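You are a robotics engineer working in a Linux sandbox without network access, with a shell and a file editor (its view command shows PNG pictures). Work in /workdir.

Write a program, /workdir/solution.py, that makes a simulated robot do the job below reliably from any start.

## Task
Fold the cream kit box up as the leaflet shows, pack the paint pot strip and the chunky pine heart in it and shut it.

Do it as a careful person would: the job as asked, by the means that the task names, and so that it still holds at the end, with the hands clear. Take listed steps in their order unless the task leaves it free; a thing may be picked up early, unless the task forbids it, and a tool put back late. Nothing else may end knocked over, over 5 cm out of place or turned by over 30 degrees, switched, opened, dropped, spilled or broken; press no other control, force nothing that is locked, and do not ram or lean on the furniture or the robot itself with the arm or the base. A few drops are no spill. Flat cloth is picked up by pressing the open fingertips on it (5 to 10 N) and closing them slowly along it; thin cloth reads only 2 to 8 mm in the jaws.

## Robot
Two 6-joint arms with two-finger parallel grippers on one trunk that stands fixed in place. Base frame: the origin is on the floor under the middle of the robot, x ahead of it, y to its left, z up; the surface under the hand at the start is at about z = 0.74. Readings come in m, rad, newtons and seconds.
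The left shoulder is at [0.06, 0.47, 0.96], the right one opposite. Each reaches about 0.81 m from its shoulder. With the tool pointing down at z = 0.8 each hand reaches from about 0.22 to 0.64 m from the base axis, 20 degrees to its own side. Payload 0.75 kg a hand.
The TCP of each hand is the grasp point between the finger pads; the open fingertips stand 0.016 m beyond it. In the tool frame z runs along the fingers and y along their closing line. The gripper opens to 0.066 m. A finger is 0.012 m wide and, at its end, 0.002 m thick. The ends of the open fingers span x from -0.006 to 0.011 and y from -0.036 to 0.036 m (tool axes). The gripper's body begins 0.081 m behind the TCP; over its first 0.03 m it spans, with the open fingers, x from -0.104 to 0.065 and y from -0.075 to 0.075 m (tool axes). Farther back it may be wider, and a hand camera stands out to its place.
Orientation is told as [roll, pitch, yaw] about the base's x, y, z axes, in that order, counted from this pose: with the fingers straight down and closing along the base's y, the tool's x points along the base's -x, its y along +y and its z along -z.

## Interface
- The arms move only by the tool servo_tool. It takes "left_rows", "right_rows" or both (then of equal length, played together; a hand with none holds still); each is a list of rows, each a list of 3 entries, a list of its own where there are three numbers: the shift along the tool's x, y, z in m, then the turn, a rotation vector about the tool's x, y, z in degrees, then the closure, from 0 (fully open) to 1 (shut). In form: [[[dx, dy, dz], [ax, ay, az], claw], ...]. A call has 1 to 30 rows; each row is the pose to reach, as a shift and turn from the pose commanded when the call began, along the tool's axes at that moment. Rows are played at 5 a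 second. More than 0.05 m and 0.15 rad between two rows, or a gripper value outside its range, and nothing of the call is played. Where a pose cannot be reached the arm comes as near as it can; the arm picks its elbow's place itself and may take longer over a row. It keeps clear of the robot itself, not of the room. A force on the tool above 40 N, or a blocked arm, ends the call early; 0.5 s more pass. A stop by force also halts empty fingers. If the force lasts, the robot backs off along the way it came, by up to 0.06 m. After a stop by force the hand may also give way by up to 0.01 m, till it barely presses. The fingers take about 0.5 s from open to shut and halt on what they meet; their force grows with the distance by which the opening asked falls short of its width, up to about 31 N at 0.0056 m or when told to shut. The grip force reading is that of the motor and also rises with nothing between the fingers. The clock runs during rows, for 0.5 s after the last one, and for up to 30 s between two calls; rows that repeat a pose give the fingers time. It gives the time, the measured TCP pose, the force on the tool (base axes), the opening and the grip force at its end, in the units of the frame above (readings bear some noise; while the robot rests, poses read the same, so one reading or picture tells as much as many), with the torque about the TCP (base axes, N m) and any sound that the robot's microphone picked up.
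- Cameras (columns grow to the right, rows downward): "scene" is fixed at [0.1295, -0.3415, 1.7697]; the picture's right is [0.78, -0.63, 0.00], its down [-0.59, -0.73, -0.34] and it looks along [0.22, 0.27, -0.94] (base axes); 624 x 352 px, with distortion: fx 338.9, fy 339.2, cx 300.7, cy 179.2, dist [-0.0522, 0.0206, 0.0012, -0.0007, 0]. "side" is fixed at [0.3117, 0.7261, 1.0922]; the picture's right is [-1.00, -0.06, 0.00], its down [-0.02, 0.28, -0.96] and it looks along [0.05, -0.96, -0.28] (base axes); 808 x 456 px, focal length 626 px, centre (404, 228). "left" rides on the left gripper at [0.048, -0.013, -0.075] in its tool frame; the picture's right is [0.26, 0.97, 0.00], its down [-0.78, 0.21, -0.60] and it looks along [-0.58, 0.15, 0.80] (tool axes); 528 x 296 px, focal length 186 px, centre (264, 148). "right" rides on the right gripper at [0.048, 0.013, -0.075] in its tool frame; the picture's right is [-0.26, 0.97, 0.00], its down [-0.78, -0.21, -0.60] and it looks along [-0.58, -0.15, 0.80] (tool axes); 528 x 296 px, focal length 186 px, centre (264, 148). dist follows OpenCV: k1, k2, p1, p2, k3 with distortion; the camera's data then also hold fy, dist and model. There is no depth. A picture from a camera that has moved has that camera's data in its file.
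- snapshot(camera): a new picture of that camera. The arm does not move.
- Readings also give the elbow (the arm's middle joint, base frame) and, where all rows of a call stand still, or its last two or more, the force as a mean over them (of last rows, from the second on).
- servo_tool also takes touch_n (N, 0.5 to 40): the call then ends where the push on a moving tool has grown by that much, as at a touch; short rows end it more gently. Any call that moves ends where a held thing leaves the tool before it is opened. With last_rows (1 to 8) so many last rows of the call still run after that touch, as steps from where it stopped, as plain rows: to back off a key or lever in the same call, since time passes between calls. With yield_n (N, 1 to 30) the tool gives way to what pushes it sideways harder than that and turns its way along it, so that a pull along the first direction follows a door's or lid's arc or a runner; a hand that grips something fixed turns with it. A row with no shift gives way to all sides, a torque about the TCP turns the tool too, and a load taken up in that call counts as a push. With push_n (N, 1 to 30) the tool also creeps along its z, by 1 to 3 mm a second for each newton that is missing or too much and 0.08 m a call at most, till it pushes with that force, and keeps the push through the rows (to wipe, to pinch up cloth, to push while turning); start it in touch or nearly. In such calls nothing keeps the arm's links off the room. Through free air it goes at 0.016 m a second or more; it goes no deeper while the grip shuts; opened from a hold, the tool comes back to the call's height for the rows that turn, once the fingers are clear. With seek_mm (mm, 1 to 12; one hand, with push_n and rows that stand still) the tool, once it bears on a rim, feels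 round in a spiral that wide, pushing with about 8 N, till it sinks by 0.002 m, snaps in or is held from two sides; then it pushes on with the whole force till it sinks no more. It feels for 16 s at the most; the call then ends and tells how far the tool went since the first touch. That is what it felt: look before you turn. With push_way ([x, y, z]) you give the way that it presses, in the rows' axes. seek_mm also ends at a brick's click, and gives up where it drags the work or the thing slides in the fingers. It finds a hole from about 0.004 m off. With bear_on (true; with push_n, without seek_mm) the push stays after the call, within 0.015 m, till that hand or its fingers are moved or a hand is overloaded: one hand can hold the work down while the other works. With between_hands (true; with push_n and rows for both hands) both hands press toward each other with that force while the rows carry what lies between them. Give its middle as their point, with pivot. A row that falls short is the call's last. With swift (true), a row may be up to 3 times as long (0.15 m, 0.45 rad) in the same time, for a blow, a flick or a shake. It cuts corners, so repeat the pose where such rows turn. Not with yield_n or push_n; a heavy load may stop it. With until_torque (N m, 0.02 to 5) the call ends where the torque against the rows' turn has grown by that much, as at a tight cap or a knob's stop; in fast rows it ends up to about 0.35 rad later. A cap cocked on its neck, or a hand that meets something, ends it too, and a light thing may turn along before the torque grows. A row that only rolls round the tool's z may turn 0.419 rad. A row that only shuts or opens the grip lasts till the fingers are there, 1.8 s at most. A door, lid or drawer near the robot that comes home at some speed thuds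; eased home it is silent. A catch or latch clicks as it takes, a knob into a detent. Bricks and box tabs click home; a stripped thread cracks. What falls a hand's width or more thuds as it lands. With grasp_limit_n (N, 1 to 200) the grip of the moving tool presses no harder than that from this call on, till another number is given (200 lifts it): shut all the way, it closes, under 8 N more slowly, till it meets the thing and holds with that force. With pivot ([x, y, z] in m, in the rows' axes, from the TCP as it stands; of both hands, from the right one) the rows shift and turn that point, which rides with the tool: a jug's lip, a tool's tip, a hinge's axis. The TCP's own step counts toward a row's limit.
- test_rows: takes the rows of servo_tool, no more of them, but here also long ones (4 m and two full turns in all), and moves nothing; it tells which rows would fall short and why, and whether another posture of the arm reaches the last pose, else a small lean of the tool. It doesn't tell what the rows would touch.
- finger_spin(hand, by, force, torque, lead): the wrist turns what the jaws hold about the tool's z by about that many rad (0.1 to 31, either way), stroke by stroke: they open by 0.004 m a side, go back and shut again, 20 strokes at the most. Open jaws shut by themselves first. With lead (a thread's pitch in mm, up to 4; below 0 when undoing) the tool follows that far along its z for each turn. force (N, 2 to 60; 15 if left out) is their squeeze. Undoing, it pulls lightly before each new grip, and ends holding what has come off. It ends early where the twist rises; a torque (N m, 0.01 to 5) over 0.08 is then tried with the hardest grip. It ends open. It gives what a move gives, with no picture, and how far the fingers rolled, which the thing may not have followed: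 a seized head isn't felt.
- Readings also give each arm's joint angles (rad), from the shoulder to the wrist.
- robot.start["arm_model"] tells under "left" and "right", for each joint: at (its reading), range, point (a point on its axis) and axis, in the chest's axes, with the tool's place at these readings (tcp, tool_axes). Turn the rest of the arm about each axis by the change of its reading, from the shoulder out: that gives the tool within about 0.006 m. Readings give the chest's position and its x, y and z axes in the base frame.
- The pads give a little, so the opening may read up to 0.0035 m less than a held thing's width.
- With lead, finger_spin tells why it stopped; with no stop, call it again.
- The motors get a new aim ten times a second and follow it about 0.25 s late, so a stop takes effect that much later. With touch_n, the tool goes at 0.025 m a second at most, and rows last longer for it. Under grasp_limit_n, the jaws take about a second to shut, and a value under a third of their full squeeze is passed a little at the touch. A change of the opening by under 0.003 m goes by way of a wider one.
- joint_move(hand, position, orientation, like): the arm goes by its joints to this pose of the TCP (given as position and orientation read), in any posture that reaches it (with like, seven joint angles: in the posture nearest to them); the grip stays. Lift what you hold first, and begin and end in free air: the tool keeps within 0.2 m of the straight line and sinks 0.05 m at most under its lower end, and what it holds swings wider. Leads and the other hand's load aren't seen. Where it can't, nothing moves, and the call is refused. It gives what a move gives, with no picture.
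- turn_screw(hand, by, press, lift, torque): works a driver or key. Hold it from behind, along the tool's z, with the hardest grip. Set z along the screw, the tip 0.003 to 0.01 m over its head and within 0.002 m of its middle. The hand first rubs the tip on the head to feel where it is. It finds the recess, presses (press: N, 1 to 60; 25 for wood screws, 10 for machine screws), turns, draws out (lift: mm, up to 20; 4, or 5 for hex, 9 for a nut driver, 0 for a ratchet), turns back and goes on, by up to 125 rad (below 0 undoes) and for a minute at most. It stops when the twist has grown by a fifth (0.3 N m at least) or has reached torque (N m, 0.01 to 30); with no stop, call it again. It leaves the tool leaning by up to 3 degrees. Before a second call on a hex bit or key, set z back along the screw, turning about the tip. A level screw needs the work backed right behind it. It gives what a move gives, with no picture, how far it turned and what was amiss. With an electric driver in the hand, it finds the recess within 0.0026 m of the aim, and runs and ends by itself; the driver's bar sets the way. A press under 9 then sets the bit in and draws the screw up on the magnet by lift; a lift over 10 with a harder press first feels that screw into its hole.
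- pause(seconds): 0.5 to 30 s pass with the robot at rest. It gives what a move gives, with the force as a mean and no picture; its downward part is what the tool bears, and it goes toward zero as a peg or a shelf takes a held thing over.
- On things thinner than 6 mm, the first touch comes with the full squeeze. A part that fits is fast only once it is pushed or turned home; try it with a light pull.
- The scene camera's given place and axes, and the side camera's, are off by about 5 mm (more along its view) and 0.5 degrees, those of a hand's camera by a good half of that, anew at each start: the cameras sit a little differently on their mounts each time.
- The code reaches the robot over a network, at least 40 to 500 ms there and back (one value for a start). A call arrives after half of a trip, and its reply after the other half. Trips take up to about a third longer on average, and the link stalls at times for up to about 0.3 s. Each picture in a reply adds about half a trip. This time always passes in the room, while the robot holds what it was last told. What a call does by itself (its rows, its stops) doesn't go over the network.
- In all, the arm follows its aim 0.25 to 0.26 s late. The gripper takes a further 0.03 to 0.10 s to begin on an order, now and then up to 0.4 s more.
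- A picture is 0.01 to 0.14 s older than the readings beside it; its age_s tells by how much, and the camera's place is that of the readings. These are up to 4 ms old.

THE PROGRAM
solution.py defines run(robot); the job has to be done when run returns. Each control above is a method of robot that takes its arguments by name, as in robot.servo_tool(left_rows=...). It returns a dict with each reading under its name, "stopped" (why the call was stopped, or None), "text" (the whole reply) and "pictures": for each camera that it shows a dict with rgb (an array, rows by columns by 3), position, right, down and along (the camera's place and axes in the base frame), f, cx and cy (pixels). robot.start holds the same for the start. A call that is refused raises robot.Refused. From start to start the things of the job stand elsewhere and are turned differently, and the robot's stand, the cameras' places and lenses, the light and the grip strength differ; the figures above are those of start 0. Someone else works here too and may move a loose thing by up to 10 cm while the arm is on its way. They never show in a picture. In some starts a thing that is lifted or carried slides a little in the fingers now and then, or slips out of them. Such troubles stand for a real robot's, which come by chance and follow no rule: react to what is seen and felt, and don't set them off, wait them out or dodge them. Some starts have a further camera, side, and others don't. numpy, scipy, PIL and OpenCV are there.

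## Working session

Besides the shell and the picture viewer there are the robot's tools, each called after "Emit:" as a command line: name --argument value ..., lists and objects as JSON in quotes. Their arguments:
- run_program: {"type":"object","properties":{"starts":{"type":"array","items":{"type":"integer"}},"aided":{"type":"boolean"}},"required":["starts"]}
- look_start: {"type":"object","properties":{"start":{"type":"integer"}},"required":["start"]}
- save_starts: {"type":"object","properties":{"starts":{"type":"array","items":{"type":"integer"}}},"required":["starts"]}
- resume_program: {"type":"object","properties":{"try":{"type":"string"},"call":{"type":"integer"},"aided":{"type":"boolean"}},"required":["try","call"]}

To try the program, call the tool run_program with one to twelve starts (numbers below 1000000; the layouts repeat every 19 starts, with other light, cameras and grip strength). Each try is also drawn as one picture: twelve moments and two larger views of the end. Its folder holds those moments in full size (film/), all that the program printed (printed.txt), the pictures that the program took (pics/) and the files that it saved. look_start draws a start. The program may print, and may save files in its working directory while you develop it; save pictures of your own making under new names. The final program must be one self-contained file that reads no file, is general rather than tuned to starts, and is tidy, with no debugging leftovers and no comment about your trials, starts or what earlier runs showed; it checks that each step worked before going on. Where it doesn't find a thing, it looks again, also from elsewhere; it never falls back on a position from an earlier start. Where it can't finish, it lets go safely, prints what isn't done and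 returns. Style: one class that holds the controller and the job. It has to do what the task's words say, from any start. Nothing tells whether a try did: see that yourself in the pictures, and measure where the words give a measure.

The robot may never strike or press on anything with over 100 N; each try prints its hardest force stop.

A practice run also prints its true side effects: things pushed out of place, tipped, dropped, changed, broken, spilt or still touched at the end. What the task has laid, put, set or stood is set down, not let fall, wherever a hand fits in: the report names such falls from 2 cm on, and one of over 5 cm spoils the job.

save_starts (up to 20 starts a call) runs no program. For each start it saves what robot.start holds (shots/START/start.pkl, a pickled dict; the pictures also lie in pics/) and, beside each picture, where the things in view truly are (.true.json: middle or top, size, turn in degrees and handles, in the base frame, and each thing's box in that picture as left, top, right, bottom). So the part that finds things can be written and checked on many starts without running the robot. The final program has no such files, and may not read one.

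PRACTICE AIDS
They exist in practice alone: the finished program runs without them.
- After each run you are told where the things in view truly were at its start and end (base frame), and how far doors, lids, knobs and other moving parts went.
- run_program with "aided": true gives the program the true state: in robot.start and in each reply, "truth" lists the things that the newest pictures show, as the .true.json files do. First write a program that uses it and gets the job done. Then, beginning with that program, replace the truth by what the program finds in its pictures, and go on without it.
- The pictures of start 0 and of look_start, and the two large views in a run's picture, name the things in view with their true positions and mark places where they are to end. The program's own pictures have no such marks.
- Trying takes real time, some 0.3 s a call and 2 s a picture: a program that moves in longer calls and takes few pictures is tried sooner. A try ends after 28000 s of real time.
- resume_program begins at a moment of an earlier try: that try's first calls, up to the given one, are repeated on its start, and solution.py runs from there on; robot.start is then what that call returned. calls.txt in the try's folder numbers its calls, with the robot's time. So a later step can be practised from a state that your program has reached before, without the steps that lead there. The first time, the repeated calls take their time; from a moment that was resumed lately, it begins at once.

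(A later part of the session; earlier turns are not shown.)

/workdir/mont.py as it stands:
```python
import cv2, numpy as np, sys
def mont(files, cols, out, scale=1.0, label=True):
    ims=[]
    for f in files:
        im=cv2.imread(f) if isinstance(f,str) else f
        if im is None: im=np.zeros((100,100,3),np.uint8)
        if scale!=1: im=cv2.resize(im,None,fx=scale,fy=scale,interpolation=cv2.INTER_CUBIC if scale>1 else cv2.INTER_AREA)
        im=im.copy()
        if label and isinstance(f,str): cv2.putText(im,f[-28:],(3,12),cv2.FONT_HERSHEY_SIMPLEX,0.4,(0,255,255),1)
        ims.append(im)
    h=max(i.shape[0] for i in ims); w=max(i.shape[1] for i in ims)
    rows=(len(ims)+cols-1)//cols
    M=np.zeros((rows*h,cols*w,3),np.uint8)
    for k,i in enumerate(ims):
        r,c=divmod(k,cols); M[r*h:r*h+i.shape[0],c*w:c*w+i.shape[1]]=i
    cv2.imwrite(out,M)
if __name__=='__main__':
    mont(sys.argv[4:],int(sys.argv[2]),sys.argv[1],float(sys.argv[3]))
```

View /workdir/v/a.png

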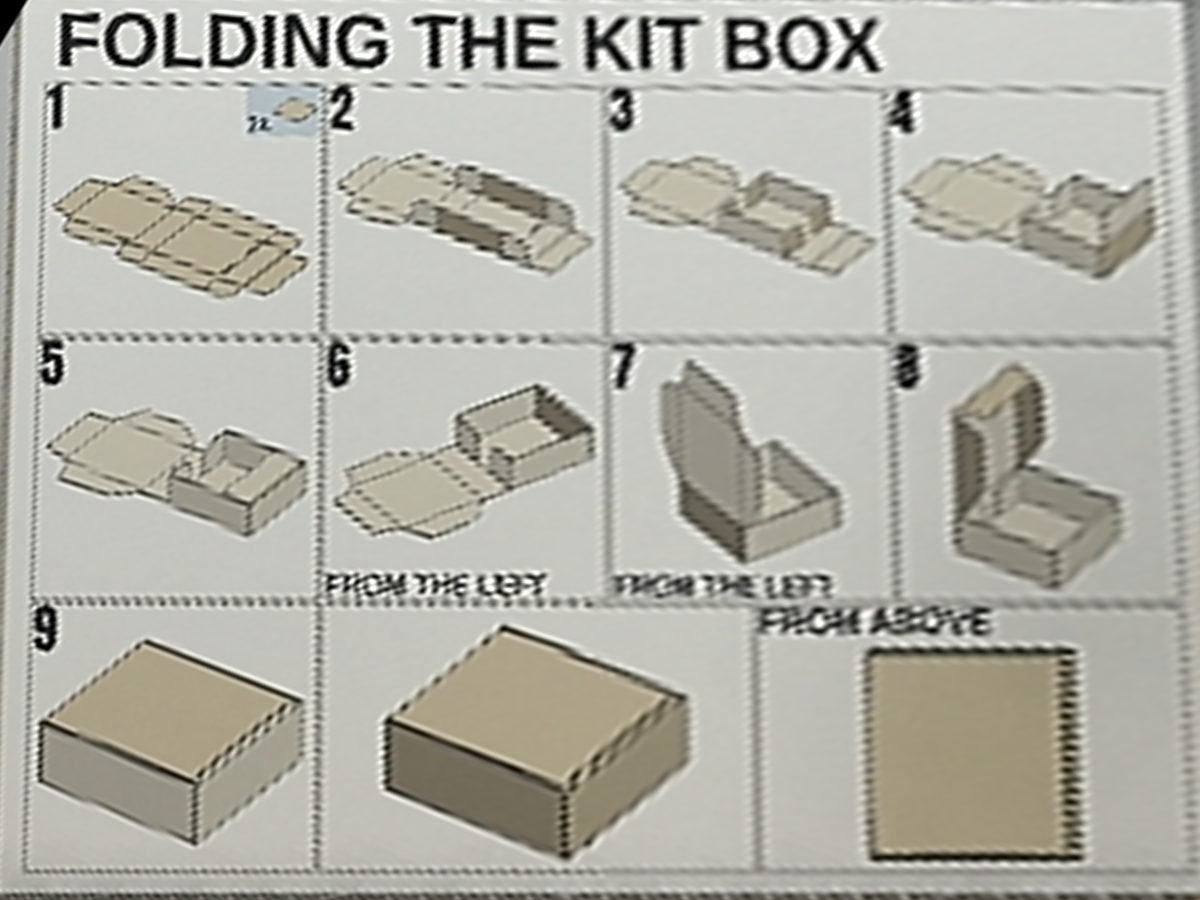

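View /workdir/v/b.png

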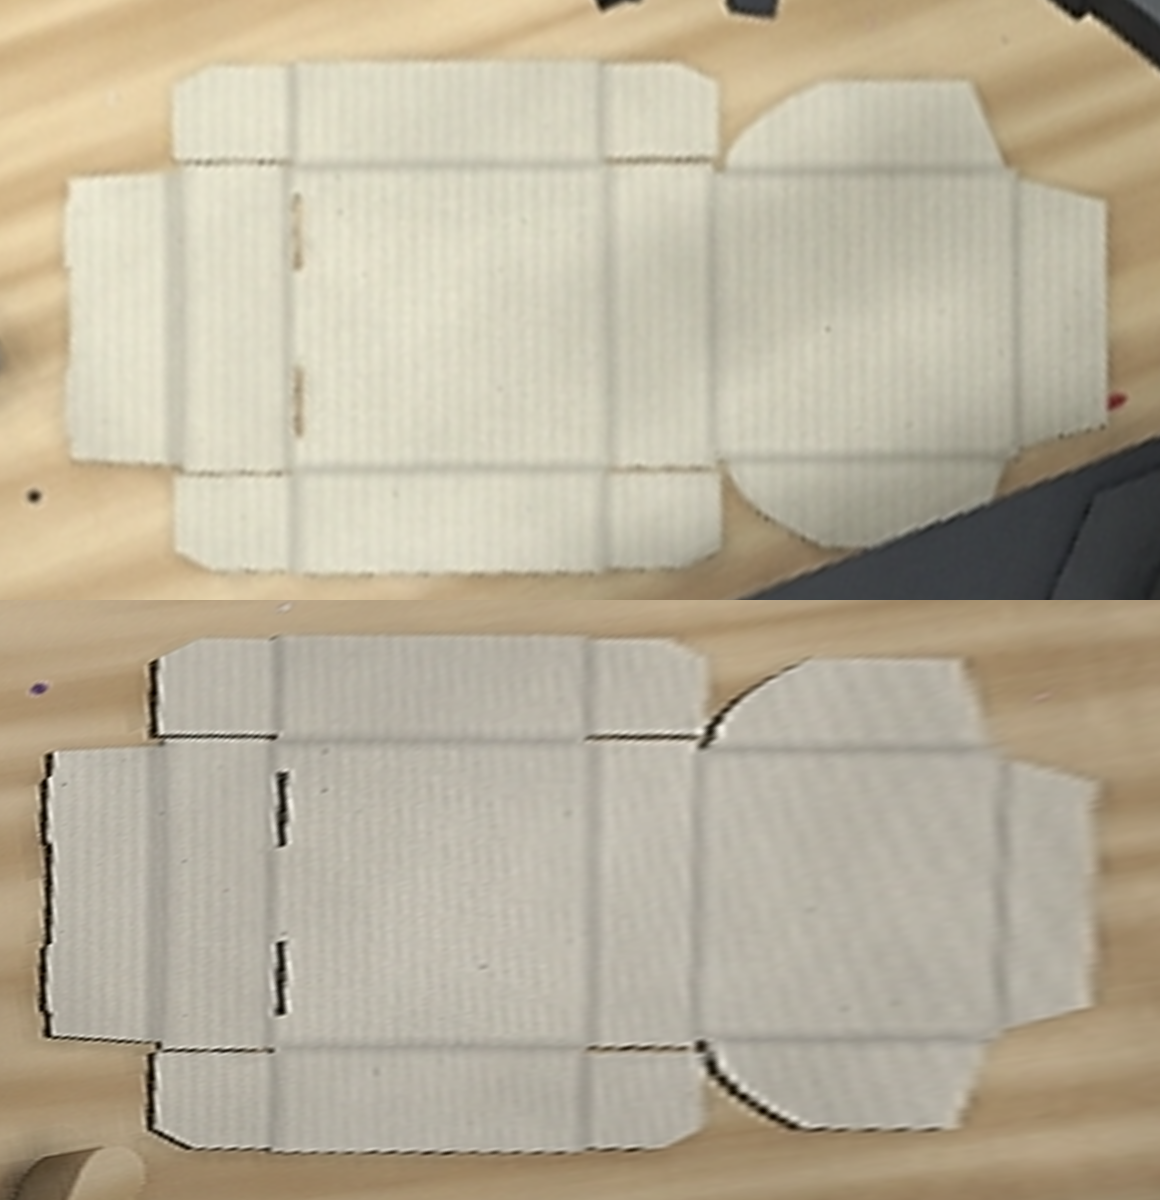

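```bash
cd /workdir; cat > solution.py <<'E'
import numpy as np, time, os, sys
from scipy.spatial.transform import Rotation as Rot
R0=np.diag([-1.,1,-1])
def ori(o): return Rot.from_euler('xyz',o).as_matrix()@R0
def run(robot):
    print(os.getcwd(), os.listdir('.')[:20], [a for a in dir(robot) if not a.startswith('_')])
    r=robot.start
    print([k for k in r])
    p=np.array(r['right_position']); R=ori(r['right_orientation'])
    def go(pt,Rt,claw=0,n=None,**kw):
        nonlocal p,R
        d=R.T@(np.array(pt)-p); w=Rot.from_matrix(R.T@Rt).as_rotvec()
        n=n or int(max(np.linalg.norm(d)/0.03,np.linalg.norm(w)/0.12,1))+1
        rows=[[list(d*(i+1)/n),list(np.degrees(w)*(i+1)/n),claw] for i in range(n)]
        t=time.time(); r=robot.servo_tool(right_rows=rows,**kw)
        p=np.array(pt,float);R=Rt
        print('n',n,'real',round(time.time()-t,2),'t',r['t'],'cmd',p,'got',r['right_position'],r['right_orientation'],r['right_wrist_force'],r['stopped'],list(r['pictures']))
        return r
    r=go([0.33,-0.1,0.95],R0); print(r['text']); print(r.get('truth'))
    t=time.time(); s=robot.snapshot(camera='right'); print(time.time()-t,s['text'],[k for k in s], s.get('truth'))
    print(robot.test_rows(right_rows=[[[0,0,0.1],[0,0,0],0],[[-0.5,0,0.1],[0,0,0],0]]))
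    go([0.33,-0.05,0.85],R0); robot.snapshot(camera='right')
    go([0.33,-0.05,0.85],R0,claw=1,n=3); robot.snapshot(camera='right');robot.snapshot(camera='side')
    for z in (0.80,0.78,0.77,0.765,0.76,0.755,0.75,0.745,0.74,0.73,0.72):
        go([0.36,-0.05,z],R0,claw=1,n=3)
    robot.snapshot(camera='right');robot.snapshot(camera='side')
    for z in (0.73,0.74,0.75,0.76,0.77,0.78,0.80):
        go([0.36,-0.05,z],R0,claw=1,n=3)
    r=go([0.36,-0.05,0.73],R0,claw=1,n=10,touch_n=3); print(r['text'])
    r=robot.pause(seconds=1); print(r['text'])
E
```

```text
(no output)
```

Emit:
run_program --starts '[10]' --aided true

```text
start 10: the program ran to its end; ended at 38 s after 30 calls; force stops 1, the hardest at 40 N; side effects: none; picture: runs/002_start10/film.png
truly, at the start (base frame, m): cream kit box middle [0.382, -0.011, 0.741], turned -172.0 degrees; paint pot strip middle [0.355, 0.302, 0.752], turned -99.0 degrees; cream kit box inside top [0.382, -0.012, 0.742], turned -172.0 degrees; chunky pine heart middle [0.459, 0.251, 0.75], turned 147.0 degrees; cream kit box right side middle [0.28, -0.025, 0.741], turned to -0.0 degrees (shut 90.0, open 0.0); cream kit box back wall middle [0.396, -0.117, 0.741], turned to -0.0 degrees (shut 90.0, open 0.0); cream kit box right back ear middle [0.295, -0.13, 0.741], turned to 0.0 degrees (shut 90.0, open 0.0); cream kit box front wall middle [0.367, 0.095, 0.741], turned to -0.0 degrees (shut 90.0, open 0.0); cream kit box inner wall middle [0.359, 0.152, 0.741], turned to -0.0 degrees (shut 90.0, open 0.0); cream kit box right front ear middle [0.266, 0.081, 0.741], turned to -0.0 degrees (shut 90.0, open 0.0); cream kit box left side middle [0.484, 0.003, 0.741], turned to -0.0 degrees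 (shut 90.0, open 0.0); cream kit box wall top middle [0.363, 0.124, 0.741], turned to -0.0 degrees (shut 90.0, open 0.0); cream kit box left back ear middle [0.498, -0.102, 0.741], turned to 0.0 degrees (shut 90.0, open 0.0); cream kit box left front ear middle [0.469, 0.109, 0.741], turned to -0.0 degrees (shut 90.0, open 0.0); cream kit box lid middle [0.41, -0.218, 0.741], turned to 0.0 degrees (shut 90.0, open 0.0); blue sock middle [0.549, 0.345, 0.744], its own corners (two of the hem, then the upper outer ends) [[0.408, 0.382, 0.745], [0.541, 0.279, 0.745], [0.701, 0.352, 0.746], [0.674, 0.402, 0.747]], the middle of its top edge [0.521, 0.35, 0.741], 100% lying open
truly, at the end (base frame, m): cream kit box middle [0.389, -0.002, 0.741], turned -172.0 degrees; paint pot strip middle [0.355, 0.302, 0.752], turned -99.0 degrees; cream kit box inside top [0.389, -0.003, 0.742], turned -172.0 degrees; chunky pine heart middle [0.459, 0.251, 0.75], turned 147.0 degrees; cream kit box right side middle [0.287, -0.016, 0.741], turned to 0.1 degrees (shut 90.0, open 0.0); cream kit box back wall middle [0.403, -0.108, 0.741], turned to 0.1 degrees (shut 90.0, open 0.0); cream kit box right back ear middle [0.302, -0.121, 0.741], turned to 0.1 degrees (shut 90.0, open 0.0); cream kit box left side middle [0.49, 0.012, 0.741], turned to 0.1 degrees (shut 90.0, open 0.0); cream kit box front wall middle [0.374, 0.104, 0.741], turned to 0.1 degrees (shut 90.0, open 0.0); cream kit box left back ear middle [0.504, -0.093, 0.741], turned to 0.1 degrees (shut 90.0, open 0.0); cream kit box right front ear middle [0.272, 0.09, 0.741], turned to 0.3 degrees (shut 90.0, open 0.0); cream kit box wall top middle [0.37, 0.133, 0.741], turned to -0.0 degrees (shut 90.0, open 0.0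); cream kit box lid middle [0.417, -0.209, 0.741], turned to -0.1 degrees (shut 90.0, open 0.0); cream kit box left front ear middle [0.475, 0.118, 0.741], turned to 0.2 degrees (shut 90.0, open 0.0); cream kit box inner wall middle [0.366, 0.162, 0.741], turned to -0.0 degrees (shut 90.0, open 0.0); cream kit box right lid wing middle [0.326, -0.225, 0.741], turned to 0.0 degrees (shut 90.0, open 0.0)
truly, parts that move: cream kit box right side turns from 90 (shut) to 0 (open) degrees: -0 at the start, -0 to 0.1 on the way, 0.1 at the end; cream kit box back wall turns from 90 (shut) to 0 (open) degrees: -0 at the start, -0 to 0.2 on the way, 0.1 at the end; cream kit box right back ear turns from 90 (shut) to 0 (open) degrees: 0 at the start, 0 to 0.1 on the way, 0.1 at the end; cream kit box front wall turns from 90 (shut) to 0 (open) degrees: -0 at the start, -0 to 0.1 on the way, 0.1 at the end; cream kit box inner wall turns from 90 (shut) to 0 (open) degrees: -0 at the start, -0 to -0 on the way, -0 at the end; cream kit box right front ear turns from 90 (shut) to 0 (open) degrees: -0 at the start, -0 to 0.3 on the way, 0.3 at the end; cream kit box left side turns from 90 (shut) to 0 (open) degrees: -0 at the start, -0 to 0.1 on the way, 0.1 at the end; cream kit box wall top turns from 90 (shut) to 0 (open) degrees: -0 at the start, -0 to -0 on the way, -0 at the end
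-2.7] None []
n 3 real 1.55 t 25.7 cmd [ 0.36 -0.05  0.74] got [0.3653, -0.0409, 0.7692] [0.031, -0.023, 0.004] [4.1, 4.7, -3.0] None []
n 3 real 1.06 t 27.1 cmd [ 0.36 -0.05  0.75] got [0.3651, -0.0414, 0.7793] [0.031, -0.023, 0.004] [2.8, 4.9, -2.5] None []
n 3 real 0.99 t 28.5 cmd [ 0.36 -0.05  0.76] got [0.3644, -0.0428, 0.7877] [0.028, -0.019, 0.003] [3.0, 2.6, -2.9] None []
n 3 real 0.96 t 29.9 cmd [ 0.36 -0.05  0.77] got [0.3641, -0.0432, 0.7993] [0.03, -0.021, 0.003] [3.0, 3.7, -2.9] None []
n 3 real 1.46 t 31.3 cmd [ 0.36 -0.05  0.78] got [0.3635, -0.0442, 0.8076] [0.026, -0.02, 0.003] [0.7, 1.4, -2.8] None []
n 3 real 0.95 t 32.7 cmd [ 0.36 -0.05  0.8 ] got [0.3619, -0.0465, 0.8273] [0.023, -0.016, 0.002] [0.3, 0.9, -1.6] None []
n 10 real 2.38 t 36.3 cmd [ 0.36 -0.05  0.73] got [0.3676, -0.0381, 0.777] [0.051, -0.035, 0.002] [-0.7, -0.3, 1.6] None []
t: 36.3
left_position: [0.3802, 0.2771, 1.0364]
left_orientation: [0.005, 0.012, 0.0]
left_wrist_force: [-1.0, -0.3, -1.1]
left_moment: [0.04, -0.02, 0.0]
left_opening: 0.0657
left_grip_force: 0.0
left_joint angles: [0.541, 0.059, 0.0, 1.576, 0.002, 1.52, 0.539]
left_elbow: [0.1266, 0.4297, 1.2542]
right_position: [0.3676, -0.0381, 0.777]
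right_orientation: [0.051, -0.035, 0.002]
right_wrist_force: [-0.7, -0.3, 1.6]
right_moment: [-0.12, 0.1, -0.01]
right_opening: 0.0002
right_grip_force: 0.0
right_joint angles: [0.951, 0.805, 0.0, 1.285, 0.002, 0.99, 0.946]
right_elbow: [0.2089, -0.2613, 1.1238]
right joints allow a turn about the tool's z of: [2.094, -4.014]
chest position: [0.0, -0.0001, 0.9601]
chest axes: [[1.0, 0.0, 0.0], [0.0, 1.0, 0.0], [0.0, 0.0, 1.0]]
stops so far: 1, the hardest at 40 N
t: 38.1
left_position: [0.3802, 0.2771, 1.0364]
left_orientation: [0.005, 0.012, 0.0]
left_wrist_force: [-0.2, 0.3, 0.5]
left_mean force: [0.03, -0.14, 0.05]
left_moment: [0.0, 0.0, -0.02]
left_opening: 0.0657
left_grip_force: 0.0
left_joint angles: [0.541, 0.059, 0.0, 1.576, 0.002, 1.52, 0.539]
left_elbow: [0.1266, 0.4297, 1.2542]
right_position: [0.3675, -0.0382, 0.7766]
right_orientation: [0.051, -0.035, 0.002]
right_wrist_force: [-0.3, -0.8, 1.6]
right_mean force: [-0.42, -0.66, 1.49]
right_moment: [-0.09, 0.07, 0.0]
right_opening: 0.0002
right_grip_force: 0.1
right_joint angles: [0.951, 0.805, 0.0, 1.285, 0.002, 0.99, 0.946]
right_elbow: [0.2102, -0.2626, 1.1257]
chest position: [0.0, -0.0001, 0.9601]
chest axes: [[1.0, 0.0, 0.0], [0.0, 1.0, 0.0], [0.0, 0.0, 1.0]]
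stops so far: 1, the hardest at 40 N
```

```bash
cd /workdir; ls runs/002_start10 runs/002_start10/*/; cut -c1-420 runs/002_start10/printed.txt | grep -v '^left_\|^chest' | head -70; head -5 runs/002_start10/calls.txt | cut -c1-300
```

```text
runs/002_start10:
calls.txt
film
film.png
pics
printed.txt
solution.py

runs/002_start10/film/:
00_0s.png
01_6s.png
02_6s.png
03_12s.png
04_18s.png
05_18s.png
06_24s.png
07_24s.png
08_30s.png
09_36s.png
10_36s.png
11_38s.png

runs/002_start10/pics/:
000_left.json
000_left.png
000_right.json
000_right.png
000_scene.json
000_scene.png
000_side.json
000_side.png
002_right.json
002_right.png
005_right.json
005_right.png
008_right.json
008_right.png
009_side.json
009_side.png
023_right.json
023_right.png
024_side.json
024_side.png
/workdir/runs/002_start10 ['.link', 'solution.py', 'printed.txt', 'pics'] ['Refused', 'start']
['stopped', 'text', 't', 'left_position', 'left_orientation', 'left_wrist_force', 'left_moment', 'left_opening', 'left_grip_force', 'left_joint angles', 'left_elbow', 'right_position', 'right_orientation', 'right_wrist_force', 'right_moment', 'right_opening', 'right_grip_force', 'right_joint angles', 'right_elbow', 'chest position', 'chest axes', 'truth', 'pictures', 'arm_model']
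n 4 real 1.0 t 1.5 cmd [ 0.33 -0.1   0.95] got [0.3314, -0.0999, 0.945] [-0.012, 0.01, -0.002] [3.5, 5.3, -0.2] None []
t: 1.5
right_position: [0.3314, -0.0999, 0.945]
right_orientation: [-0.012, 0.01, -0.002]
right_wrist_force: [3.5, 5.3, -0.2]
right_moment: [-0.07, -0.05, -0.01]
right_opening: 0.0658
right_grip_force: 0.0
right_joint angles: [0.937, 0.394, 0.0, 1.408, 0.002, 1.354, 0.939]
right_elbow: [0.1613, -0.3328, 1.2165]
right joints allow a turn about the tool's z of: [2.094, -3.84]
[{'name': 'cream kit box', 'centre': [0.382, -0.011, 0.741], 'size': [0.152, 0.161, 0.002], 'yaw': -172.0, 'tilt': 0, 'foot_top_z': [0.74, 0.742]}, {'name': 'paint pot strip', 'centre': [0.355, 0.302, 0.752], 'size': [0.11, 0.026, 0.024], 'yaw': -99.0, 'tilt': 0, 'foot_top_z': [0.74, 0.764]}, {'name': 'cream kit box inside', 'top': [0.382, -0.012, 0.742], 'size': [0.126, 0.126], 'yaw': -172.0}, {'name': 'chunky pine 
0.773911714553833 taken ['stopped', 'text', 'taken', 'truth', 'pictures'] [{'name': 'cream kit box', 'centre': [0.382, -0.011, 0.741], 'size': [0.152, 0.161, 0.002], 'yaw': -172.0, 'tilt': 0, 'foot_top_z': [0.74, 0.742]}, {'name': 'paint pot strip', 'centre': [0.355, 0.302, 0.752], 'size': [0.11, 0.026, 0.024], 'yaw': -99.0, 'tilt': 0, 'foot_top_z': [0.74, 0.764]}, {'name': 'cream kit box inside', 'top': [0.382, -0.0
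{'stopped': None, 'text': 'right hand would fall short: row 2 (row 2: joint 2 at its end (1 is at the shoulder); short by 0.297 m and 0.0 rad; no clear posture reaches the last pose from here)', 'right hand would fall short': 'row 2 (row 2: joint 2 at its end (1 is at the shoulder); short by 0.297 m and 0.0 rad; no clear posture reaches the last pose from here)', 'truth': [{'name': 'cream kit box', 'centre': [0.382, 
n 4 real 1.34 t 3.8 cmd [ 0.33 -0.05  0.85] got [0.3294, -0.0543, 0.8546] [-0.002, 0.002, 0.002] [-3.0, -4.8, 0.3] None []
n 3 real 1.33 t 5.9 cmd [ 0.33 -0.05  0.85] got [0.3302, -0.0527, 0.8539] [0.002, 0.0, 0.0] [-3.2, -4.6, 0.1] None []
n 3 real 1.28 t 8.2 cmd [ 0.36 -0.05  0.8 ] got [0.3595, -0.0505, 0.8037] [0.0, 0.0, -0.002] [-3.0, -2.6, 0.6] None []
n 3 real 1.09 t 9.5 cmd [ 0.36 -0.05  0.78] got [0.3611, -0.0482, 0.7873] [0.009, -0.006, -0.002] [0.3, -1.7, 1.2] None []
n 3 real 1.12 t 10.9 cmd [ 0.36 -0.05  0.77] got [0.3613, -0.0476, 0.7771] [0.009, -0.006, 0.0] [-1.3, 0.0, 1.9] None []
n 3 real 1.08 t 12.3 cmd [ 0.36  -0.05   0.765] got [0.3615, -0.0472, 0.7727] [0.01, -0.007, 0.0] [-0.8, -0.6, 2.6] None []
n 3 real 1.14 t 13.7 cmd [ 0.36 -0.05  0.76] got [0.3613, -0.0477, 0.7668] [0.007, -0.005, 0.0] [-0.4, -0.9, 1.9] None []
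n 3 real 1.04 t 15.1 cmd [ 0.36  -0.05   0.755] got [0.3617, -0.0471, 0.763] [0.011, -0.007, 0.0] [-0.7, 0.1, 2.0] None []
n 3 real 1.55 t 16.5 cmd [ 0.36 -0.05  0.75] got [0.3618, -0.0469, 0.7602] [0.012, -0.007, 0.0] [-1.0, -1.3, 8.3] None []
n 3 real 1.67 t 17.9 cmd [ 0.36  -0.05   0.745] got [0.362, -0.0466, 0.7602] [0.014, -0.009, 0.0] [-6.0, -8.1, 16.4] None []
n 3 real 2.36 t 19.2 cmd [ 0.36 -0.05  0.74] got [0.363, -0.0451, 0.7602] [0.019, -0.014, 0.002] [-7.1, -9.7, 22.4] None []
n 3 real 1.83 t 20.6 cmd [ 0.36 -0.05  0.73] got [0.3652, -0.0422, 0.7602] [0.033, -0.023, 0.003] [-9.4, -12.9, 29.0] None []
n 3 real 1.24 t 22.2 cmd [ 0.36 -0.05  0.72] got [0.3672, -0.0375, 0.7609] [0.045, -0.031, 0.003] [-0.6, -1.3, -0.4] stopped in row 3 (right hand): the force on the tool passed its limit at 40 N (the readings are from after the stop); the commanded pose is now the measured one []
n 3 real 1.3 t 24.4 cmd [ 0.36 -0.05  0.73] got [0.3658, -0.0401, 0.7606] [0.033, -0.023, 0.004] [4.6, 5.3, -2.7] None []
n 3 real 1.55 t 25.7 cmd [ 0.36 -0.05  0.74] got [0.3653, -0.0409, 0.7692] [0.031, -0.023, 0.004] [4.1, 4.7, -3.0] None []
n 3 real 1.06 t 27.1 cmd [ 0.36 -0.05  0.75] got [0.3651, -0.0414, 0.7793] [0.031, -0.023, 0.004] [2.8, 4.9, -2.5] None []
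n 3 real 0.99 t 28.5 cmd [ 0.36 -0.05  0.76] got [0.3644, -0.0428, 0.7877] [0.028, -0.019, 0.003] [3.0, 2.6, -2.9] None []
n 3 real 0.96 t 29.9 cmd [ 0.36 -0.05  0.77] got [0.3641, -0.0432, 0.7993] [0.03, -0.021, 0.003] [3.0, 3.7, -2.9] None []
n 3 real 1.46 t 31.3 cmd [ 0.36 -0.05  0.78] got [0.3635, -0.0442, 0.8076] [0.026, -0.02, 0.003] [0.7, 1.4, -2.8] None []
n 3 real 0.95 t 32.7 cmd [ 0.36 -0.05  0.8 ] got [0.3619, -0.0465, 0.8273] [0.023, -0.016, 0.002] [0.3, 0.9, -1.6] None []
n 10 real 2.38 t 36.3 cmd [ 0.36 -0.05  0.73] got [0.3676, -0.0381, 0.777] [0.051, -0.035, 0.002] [-0.7, -0.3, 1.6] None []
t: 36.3
right_position: [0.3676, -0.0381, 0.777]
right_orientation: [0.051, -0.035, 0.002]
right_wrist_force: [-0.7, -0.3, 1.6]
right_moment: [-0.12, 0.1, -0.01]
right_opening: 0.0002
right_grip_force: 0.0
right_joint angles: [0.951, 0.805, 0.0, 1.285, 0.002, 0.99, 0.946]
right_elbow: [0.2089, -0.2613, 1.1238]
right joints allow a turn about the tool's z of: [2.094, -4.014]
stops so far: 1, the hardest at 40 N
t: 38.1
right_position: [0.3675, -0.0382, 0.7766]
right_orientation: [0.051, -0.035, 0.002]
right_wrist_force: [-0.3, -0.8, 1.6]
right_mean force: [-0.42, -0.66, 1.49]
right_moment: [-0.09, 0.07, 0.0]
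right_opening: 0.0002
right_grip_force: 0.1
right_joint angles: [0.951, 0.805, 0.0, 1.285, 0.002, 0.99, 0.946]
right_elbow: [0.2102, -0.2626, 1.1257]
stops so far: 1, the hardest at 40 N
1 1.5 s servo_tool
2 1.8 s snapshot
3 2.2 s test_rows
4 3.8 s servo_tool
5 4.0 s snapshot
```

View /workdir/runs/002_start10/film.png

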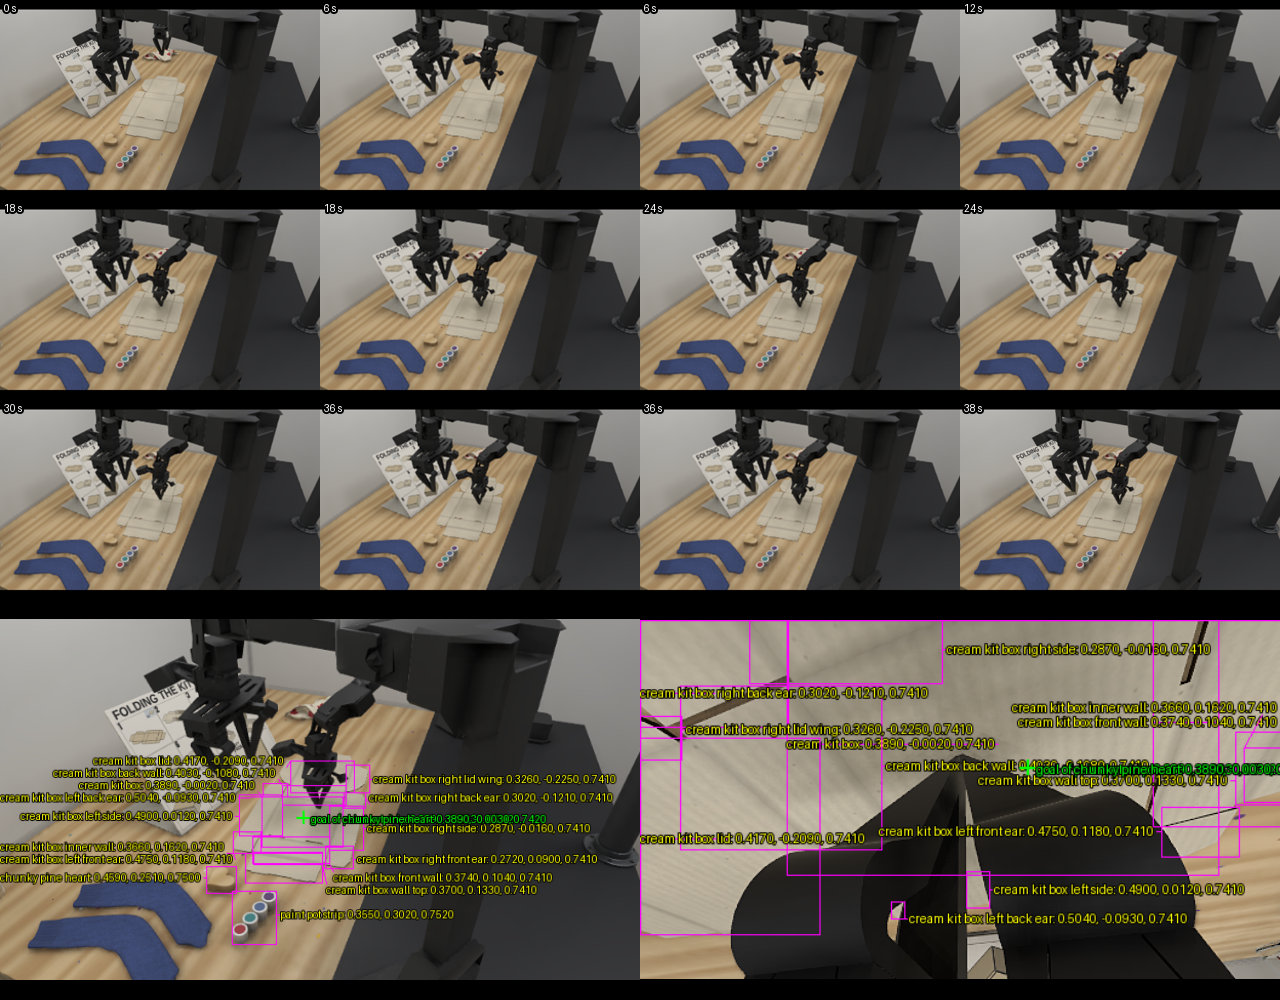

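```bash
cd /workdir; python3 - <<'E'
from mont import *
R='runs/002_start10/pics/'
s=cv2.imread(R+'024_side.png')
mont([R+'002_right.png',R+'005_right.png',R+'008_right.png',R+'023_right.png'],2,'v/a.png',1.5)
a=cv2.imread('shots/5/pics/000_side.png')[0:210,170:450]; b=cv2.imread('shots/8/pics/000_side.png')[90:300,0:200]; c=cv2.imread('shots/6/pics/000_side.png')[0:180,90:320]
f=lambda x: (255*(x/255.)**0.5).astype(np.uint8)
mont([f(a),f(b),f(c)],3,'v/b.png',2.3)
E
```

```text
(no output)
```

View /workdir/v/a.png

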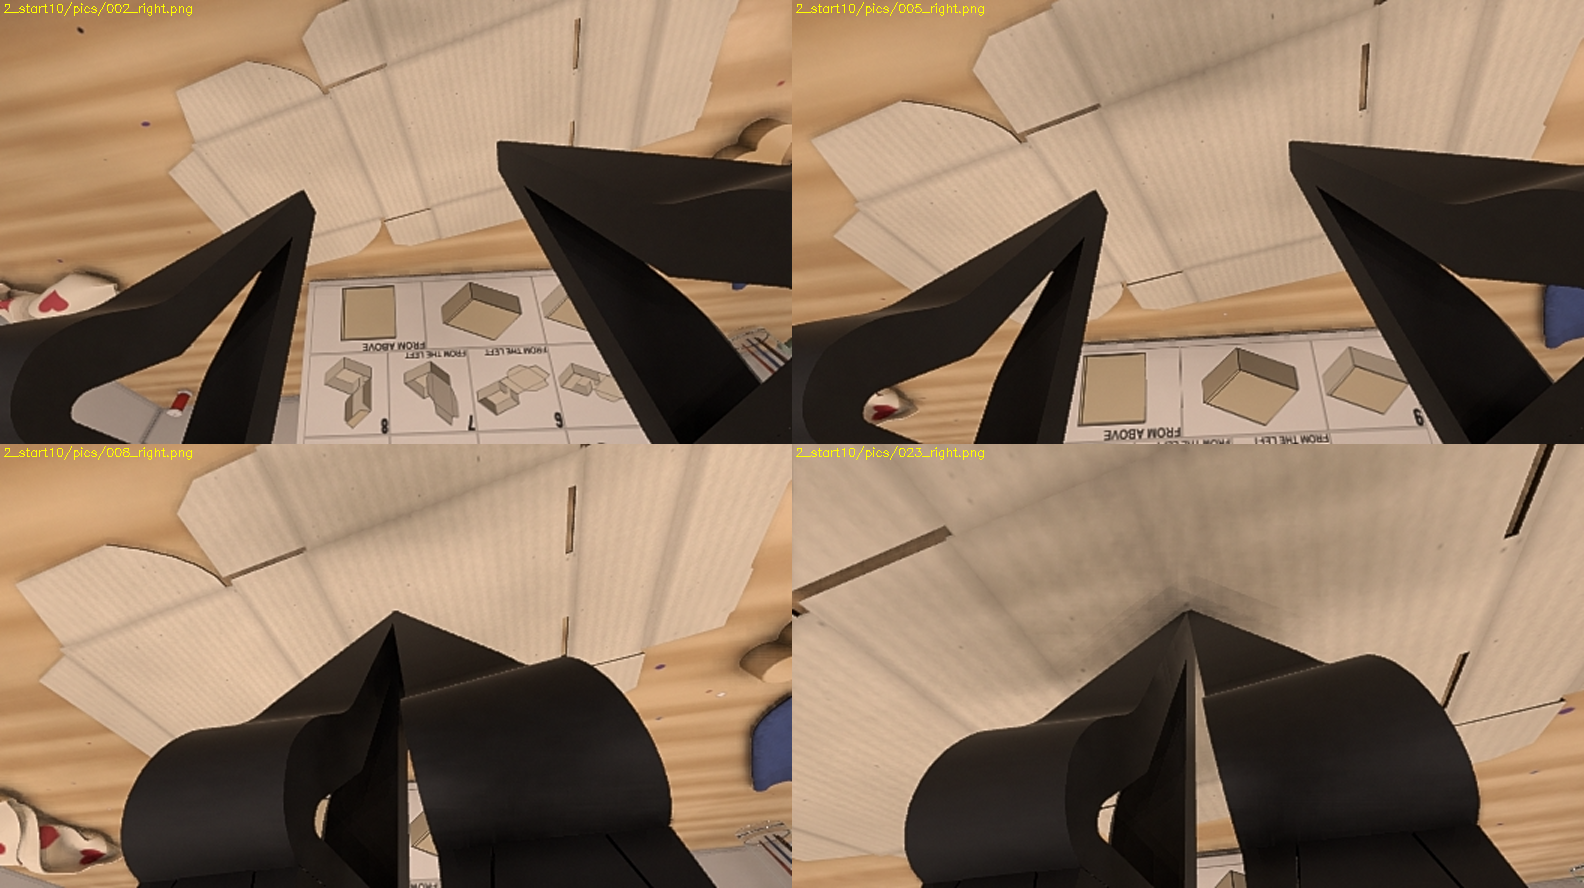

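View /workdir/v/b.png

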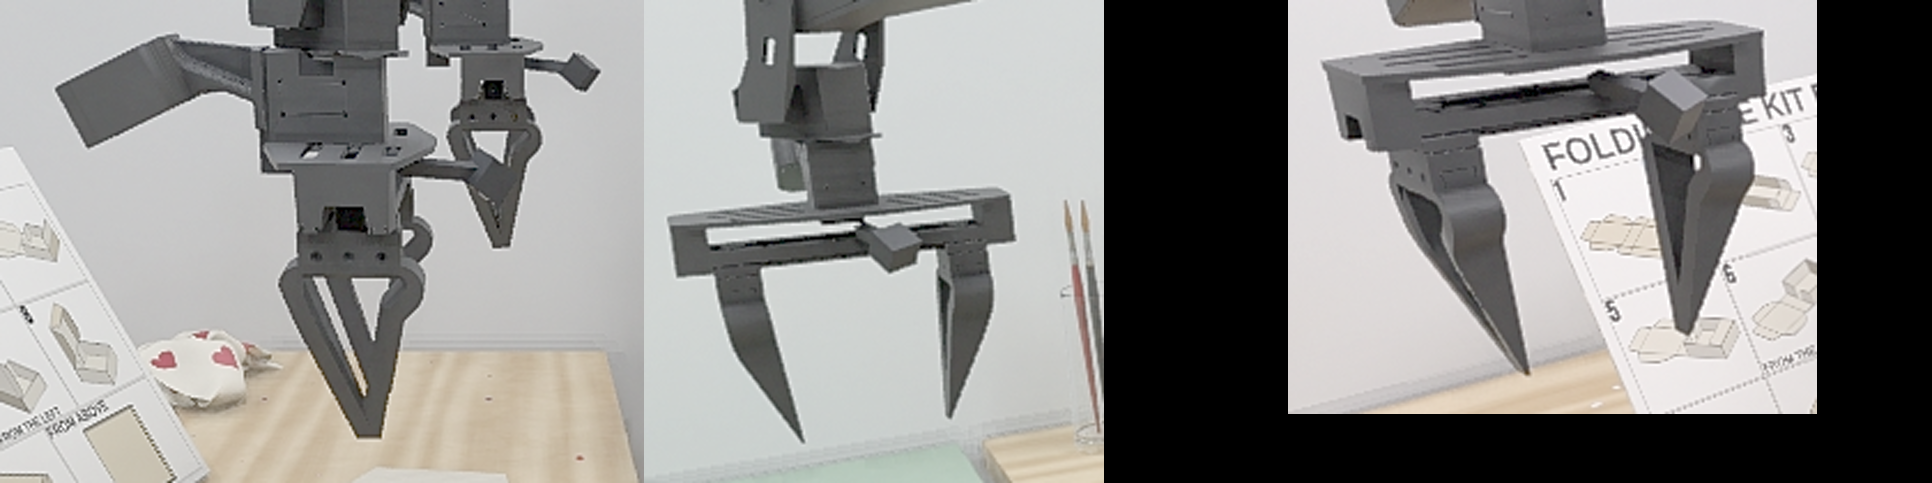

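```bash
cd /workdir; cat > lib.py <<'E'
import numpy as np, pickle, time
from scipy.spatial.transform import Rotation as Rot
R0=np.diag([-1.,1,-1])
def ori(o): return Rot.from_euler('xyz',o).as_matrix()@R0
def rv(w): return Rot.from_rotvec(w).as_matrix()
def log(R): return Rot.from_matrix(R).as_rotvec()
def unit(v): v=np.asarray(v,float); return v/np.linalg.norm(v)
def Rz(a): return rv([0,0,np.radians(a)])
def Rx(a): return rv([np.radians(a),0,0])
def Ry(a): return rv([0,np.radians(a),0])
def frame(z,x=None,y=None):
    z=unit(z)
    if x is not None:
        x=unit(x-np.dot(x,z)*z); y=np.cross(z,x)
    else:
        y=unit(y-np.dot(y,z)*z); x=np.cross(y,z)
    return np.stack([x,y,z],1)
J=[0,1,3,4,5,6]
def rod(a,t):
    K=np.array([[0,-a[2],a[1]],[a[2],0,-a[0]],[-a[1],a[0],0]])
    return np.eye(3)+np.sin(t)*K+(1-np.cos(t))*K@K
class Kin:
    def __init__(s,start,hand):
        m=start['arm_model'][hand]; c=np.array(start['chest position'])
        s.q0=np.array(m['at'])[J]; s.rng=np.array(m['range'])[J]; s.pt=np.array(m['point'])[J]+c
        s.ax=np.array([unit(m['axis'][j]) for j in J]); s.p0=np.array(m['tcp'])+c
        s.Rt=Rot.from_matrix(np.array(m['tool_axes']).T).as_matrix()
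    def fk(s,q,full=False):
        R=np.eye(3);t=np.zeros(3);P=[];A=[]
        for i in range(6):
            P.append(R@s.pt[i]+t);A.append(R@s.ax[i])
            Q=rod(s.ax[i],q[i]-s.q0[i]); t=t+R@(s.pt[i]-Q@s.pt[i]); R=R@Q
        p=R@s.p0+t; R=R@s.Rt
        if full: return p,R,np.array(P),np.array(A)
        return p,R
    def jac(s,q):
        p,R,P,A=s.fk(q,True)
        return p,R,np.vstack([np.cross(A,p-P).T,A.T])
    def ik(s,p,R,q,n=60):
        q=np.array(q,float)
        for i in range(n):
            a,B,Jm=s.jac(q); e=np.r_[p-a,0.2*log(R@B.T)]; Jm[3:]*=0.2
            if np.linalg.norm(e)<1e-5: break
            d=np.linalg.solve(Jm.T@Jm+1e-5*np.eye(6),Jm.T@e); d*=min(1,0.3/np.abs(d).max())
            q=np.clip(q+d,s.rng[:,0],s.rng[:,1])
        return q,np.linalg.norm(e)
class Bot:
    def __init__(s,robot):
        s.r=robot; s.last=robot.start; s.log=[]
        s.cmd={h:s.meas(h) for h in('left','right')}; s.claw={h:0. for h in s.cmd}
    def meas(s,h): return np.array(s.last[h+'_position']),ori(s.last[h+'_orientation'])
    def q(s,h): return np.array(s.last[h+'_joint angles'])[J]
    def play(s,paths,**kw):
        n=max(len(v) for v in paths.values())
        for i in range(0,n,30):
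            a={}
            for h,v in paths.items():
                v=(v+[v[-1]]*n)[i:min(i+30,n)]; p,R=s.cmd[h]
                a[h+'_rows']=[[(R.T@(x-p)).tolist(),np.degrees(log(R.T@Q)).tolist(),float(c)] for x,Q,c in v]
                s.cmd[h]=v[-1][:2]; s.claw[h]=v[-1][2]
            r=s.r.servo_tool(**a,**kw); s.last={**s.last,**r}
            if r['stopped']:
                print('STOP',r['stopped'])
                for h in paths: s.cmd[h]=s.meas(h)
                return False
        return True
    def line(s,a,b,v=0.035,w=0.12,n=1):
        d=b[0]-a[0]; o=log(a[1].T@b[1]); n=max(n,int(np.ceil(max(np.linalg.norm(d)/v,np.linalg.norm(o)/w))))
        return [(a[0]+d*t,a[1]@rv(o*t),a[2]+(b[2]-a[2])*t) for t in np.arange(1,n+1)/n]
    def path(s,h,ways,v=0.035,w=0.12,n=1):
        a=(*s.cmd[h],s.claw[h]); out=[]
        for b in ways:
            b=(np.array(b[0],float) if b[0] is not None else a[0], b[1] if len(b)>1 and b[1] is not None else a[1], b[2] if len(b)>2 and b[2] is not None else a[2])
            out+=s.line(a,b,v,w,n); a=b
        return out
    def go(s,h,p=None,R=None,c=None,v=0.035,w=0.12,n=1,**kw):
        return s.play({h:s.path(h,[(p,R,c)],v,w,n)},**kw)
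    def snap(s,cam,tag=''):
        r=s.r.snapshot(camera=cam); p=r['pictures'][cam]
        s.log.append(dict(tag=tag,cam=cam,pic=p,state={k:v for k,v in s.last.items() if k not in('pictures','text')},truth=r.get('truth'),cmd=dict(s.cmd)))
        return p
    def truth(s): return {t['name'].replace('cream kit box ',''):t for t in s.last['truth']}
    def save(s): pickle.dump(dict(start=s.r.start,log=s.log),open('log.pkl','wb'))
E
cat > solution.py <<'E'
import sys; sys.path.insert(0,'/workdir')
from lib import *
def run(robot):
    b=Bot(robot); rng=np.random.default_rng(1)
    c=np.array(b.truth()['cream kit box']['centre'])
    for h,sg in(('right',-1),('left',1)):
        o='left' if h=='right' else 'right'
        b.go(o,[0.3,-sg*0.35,1.05],R0)
        k=Kin(robot.start,h); n=0
        while n<22:
            az=rng.uniform(-40,130)*-sg; tilt=rng.uniform(0,50)
            z=Rz(az)@Ry(-tilt)@np.array([0,0,-1.])
            R=rv(np.cross([0,0,-1],z)/np.sin(np.radians(tilt))*np.radians(tilt))@Rz(-sg*rng.uniform(-40,140))@R0
            p=c+[rng.uniform(-.06,.04),rng.uniform(-.1,.06),rng.uniform(0.08,0.16)]
            q,e=k.ik(p,R,b.q(h))
            if e>1e-3 or q[4]<0.3 or q[2]<0.35 or abs(q[3])>1.4: continue
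            if (R@[-0.58,0,0.8])[2]>-0.55 or (p+R@[-0.13,0,-0.12])[0]>0.52 or (p+R@[0,0,-0.12])[0]<0.24: continue
            b.go(h,p,R); b.last.update(robot.pause(seconds=0.5)); b.snap(h); n+=1
            pk,Rk=k.fk(b.q(h)); pm,Rm=b.meas(h)
            print(h,np.round((pm-p)*1000,1),np.round(np.degrees(log(Rm@R.T)),1),np.round((pk-pm)*1000,1),np.round(np.degrees(b.q(h)-q),2))
        b.go(h,[0.33,sg*0.1,1.0],R0)
    b.save()
E
```

```text
(no output)
```

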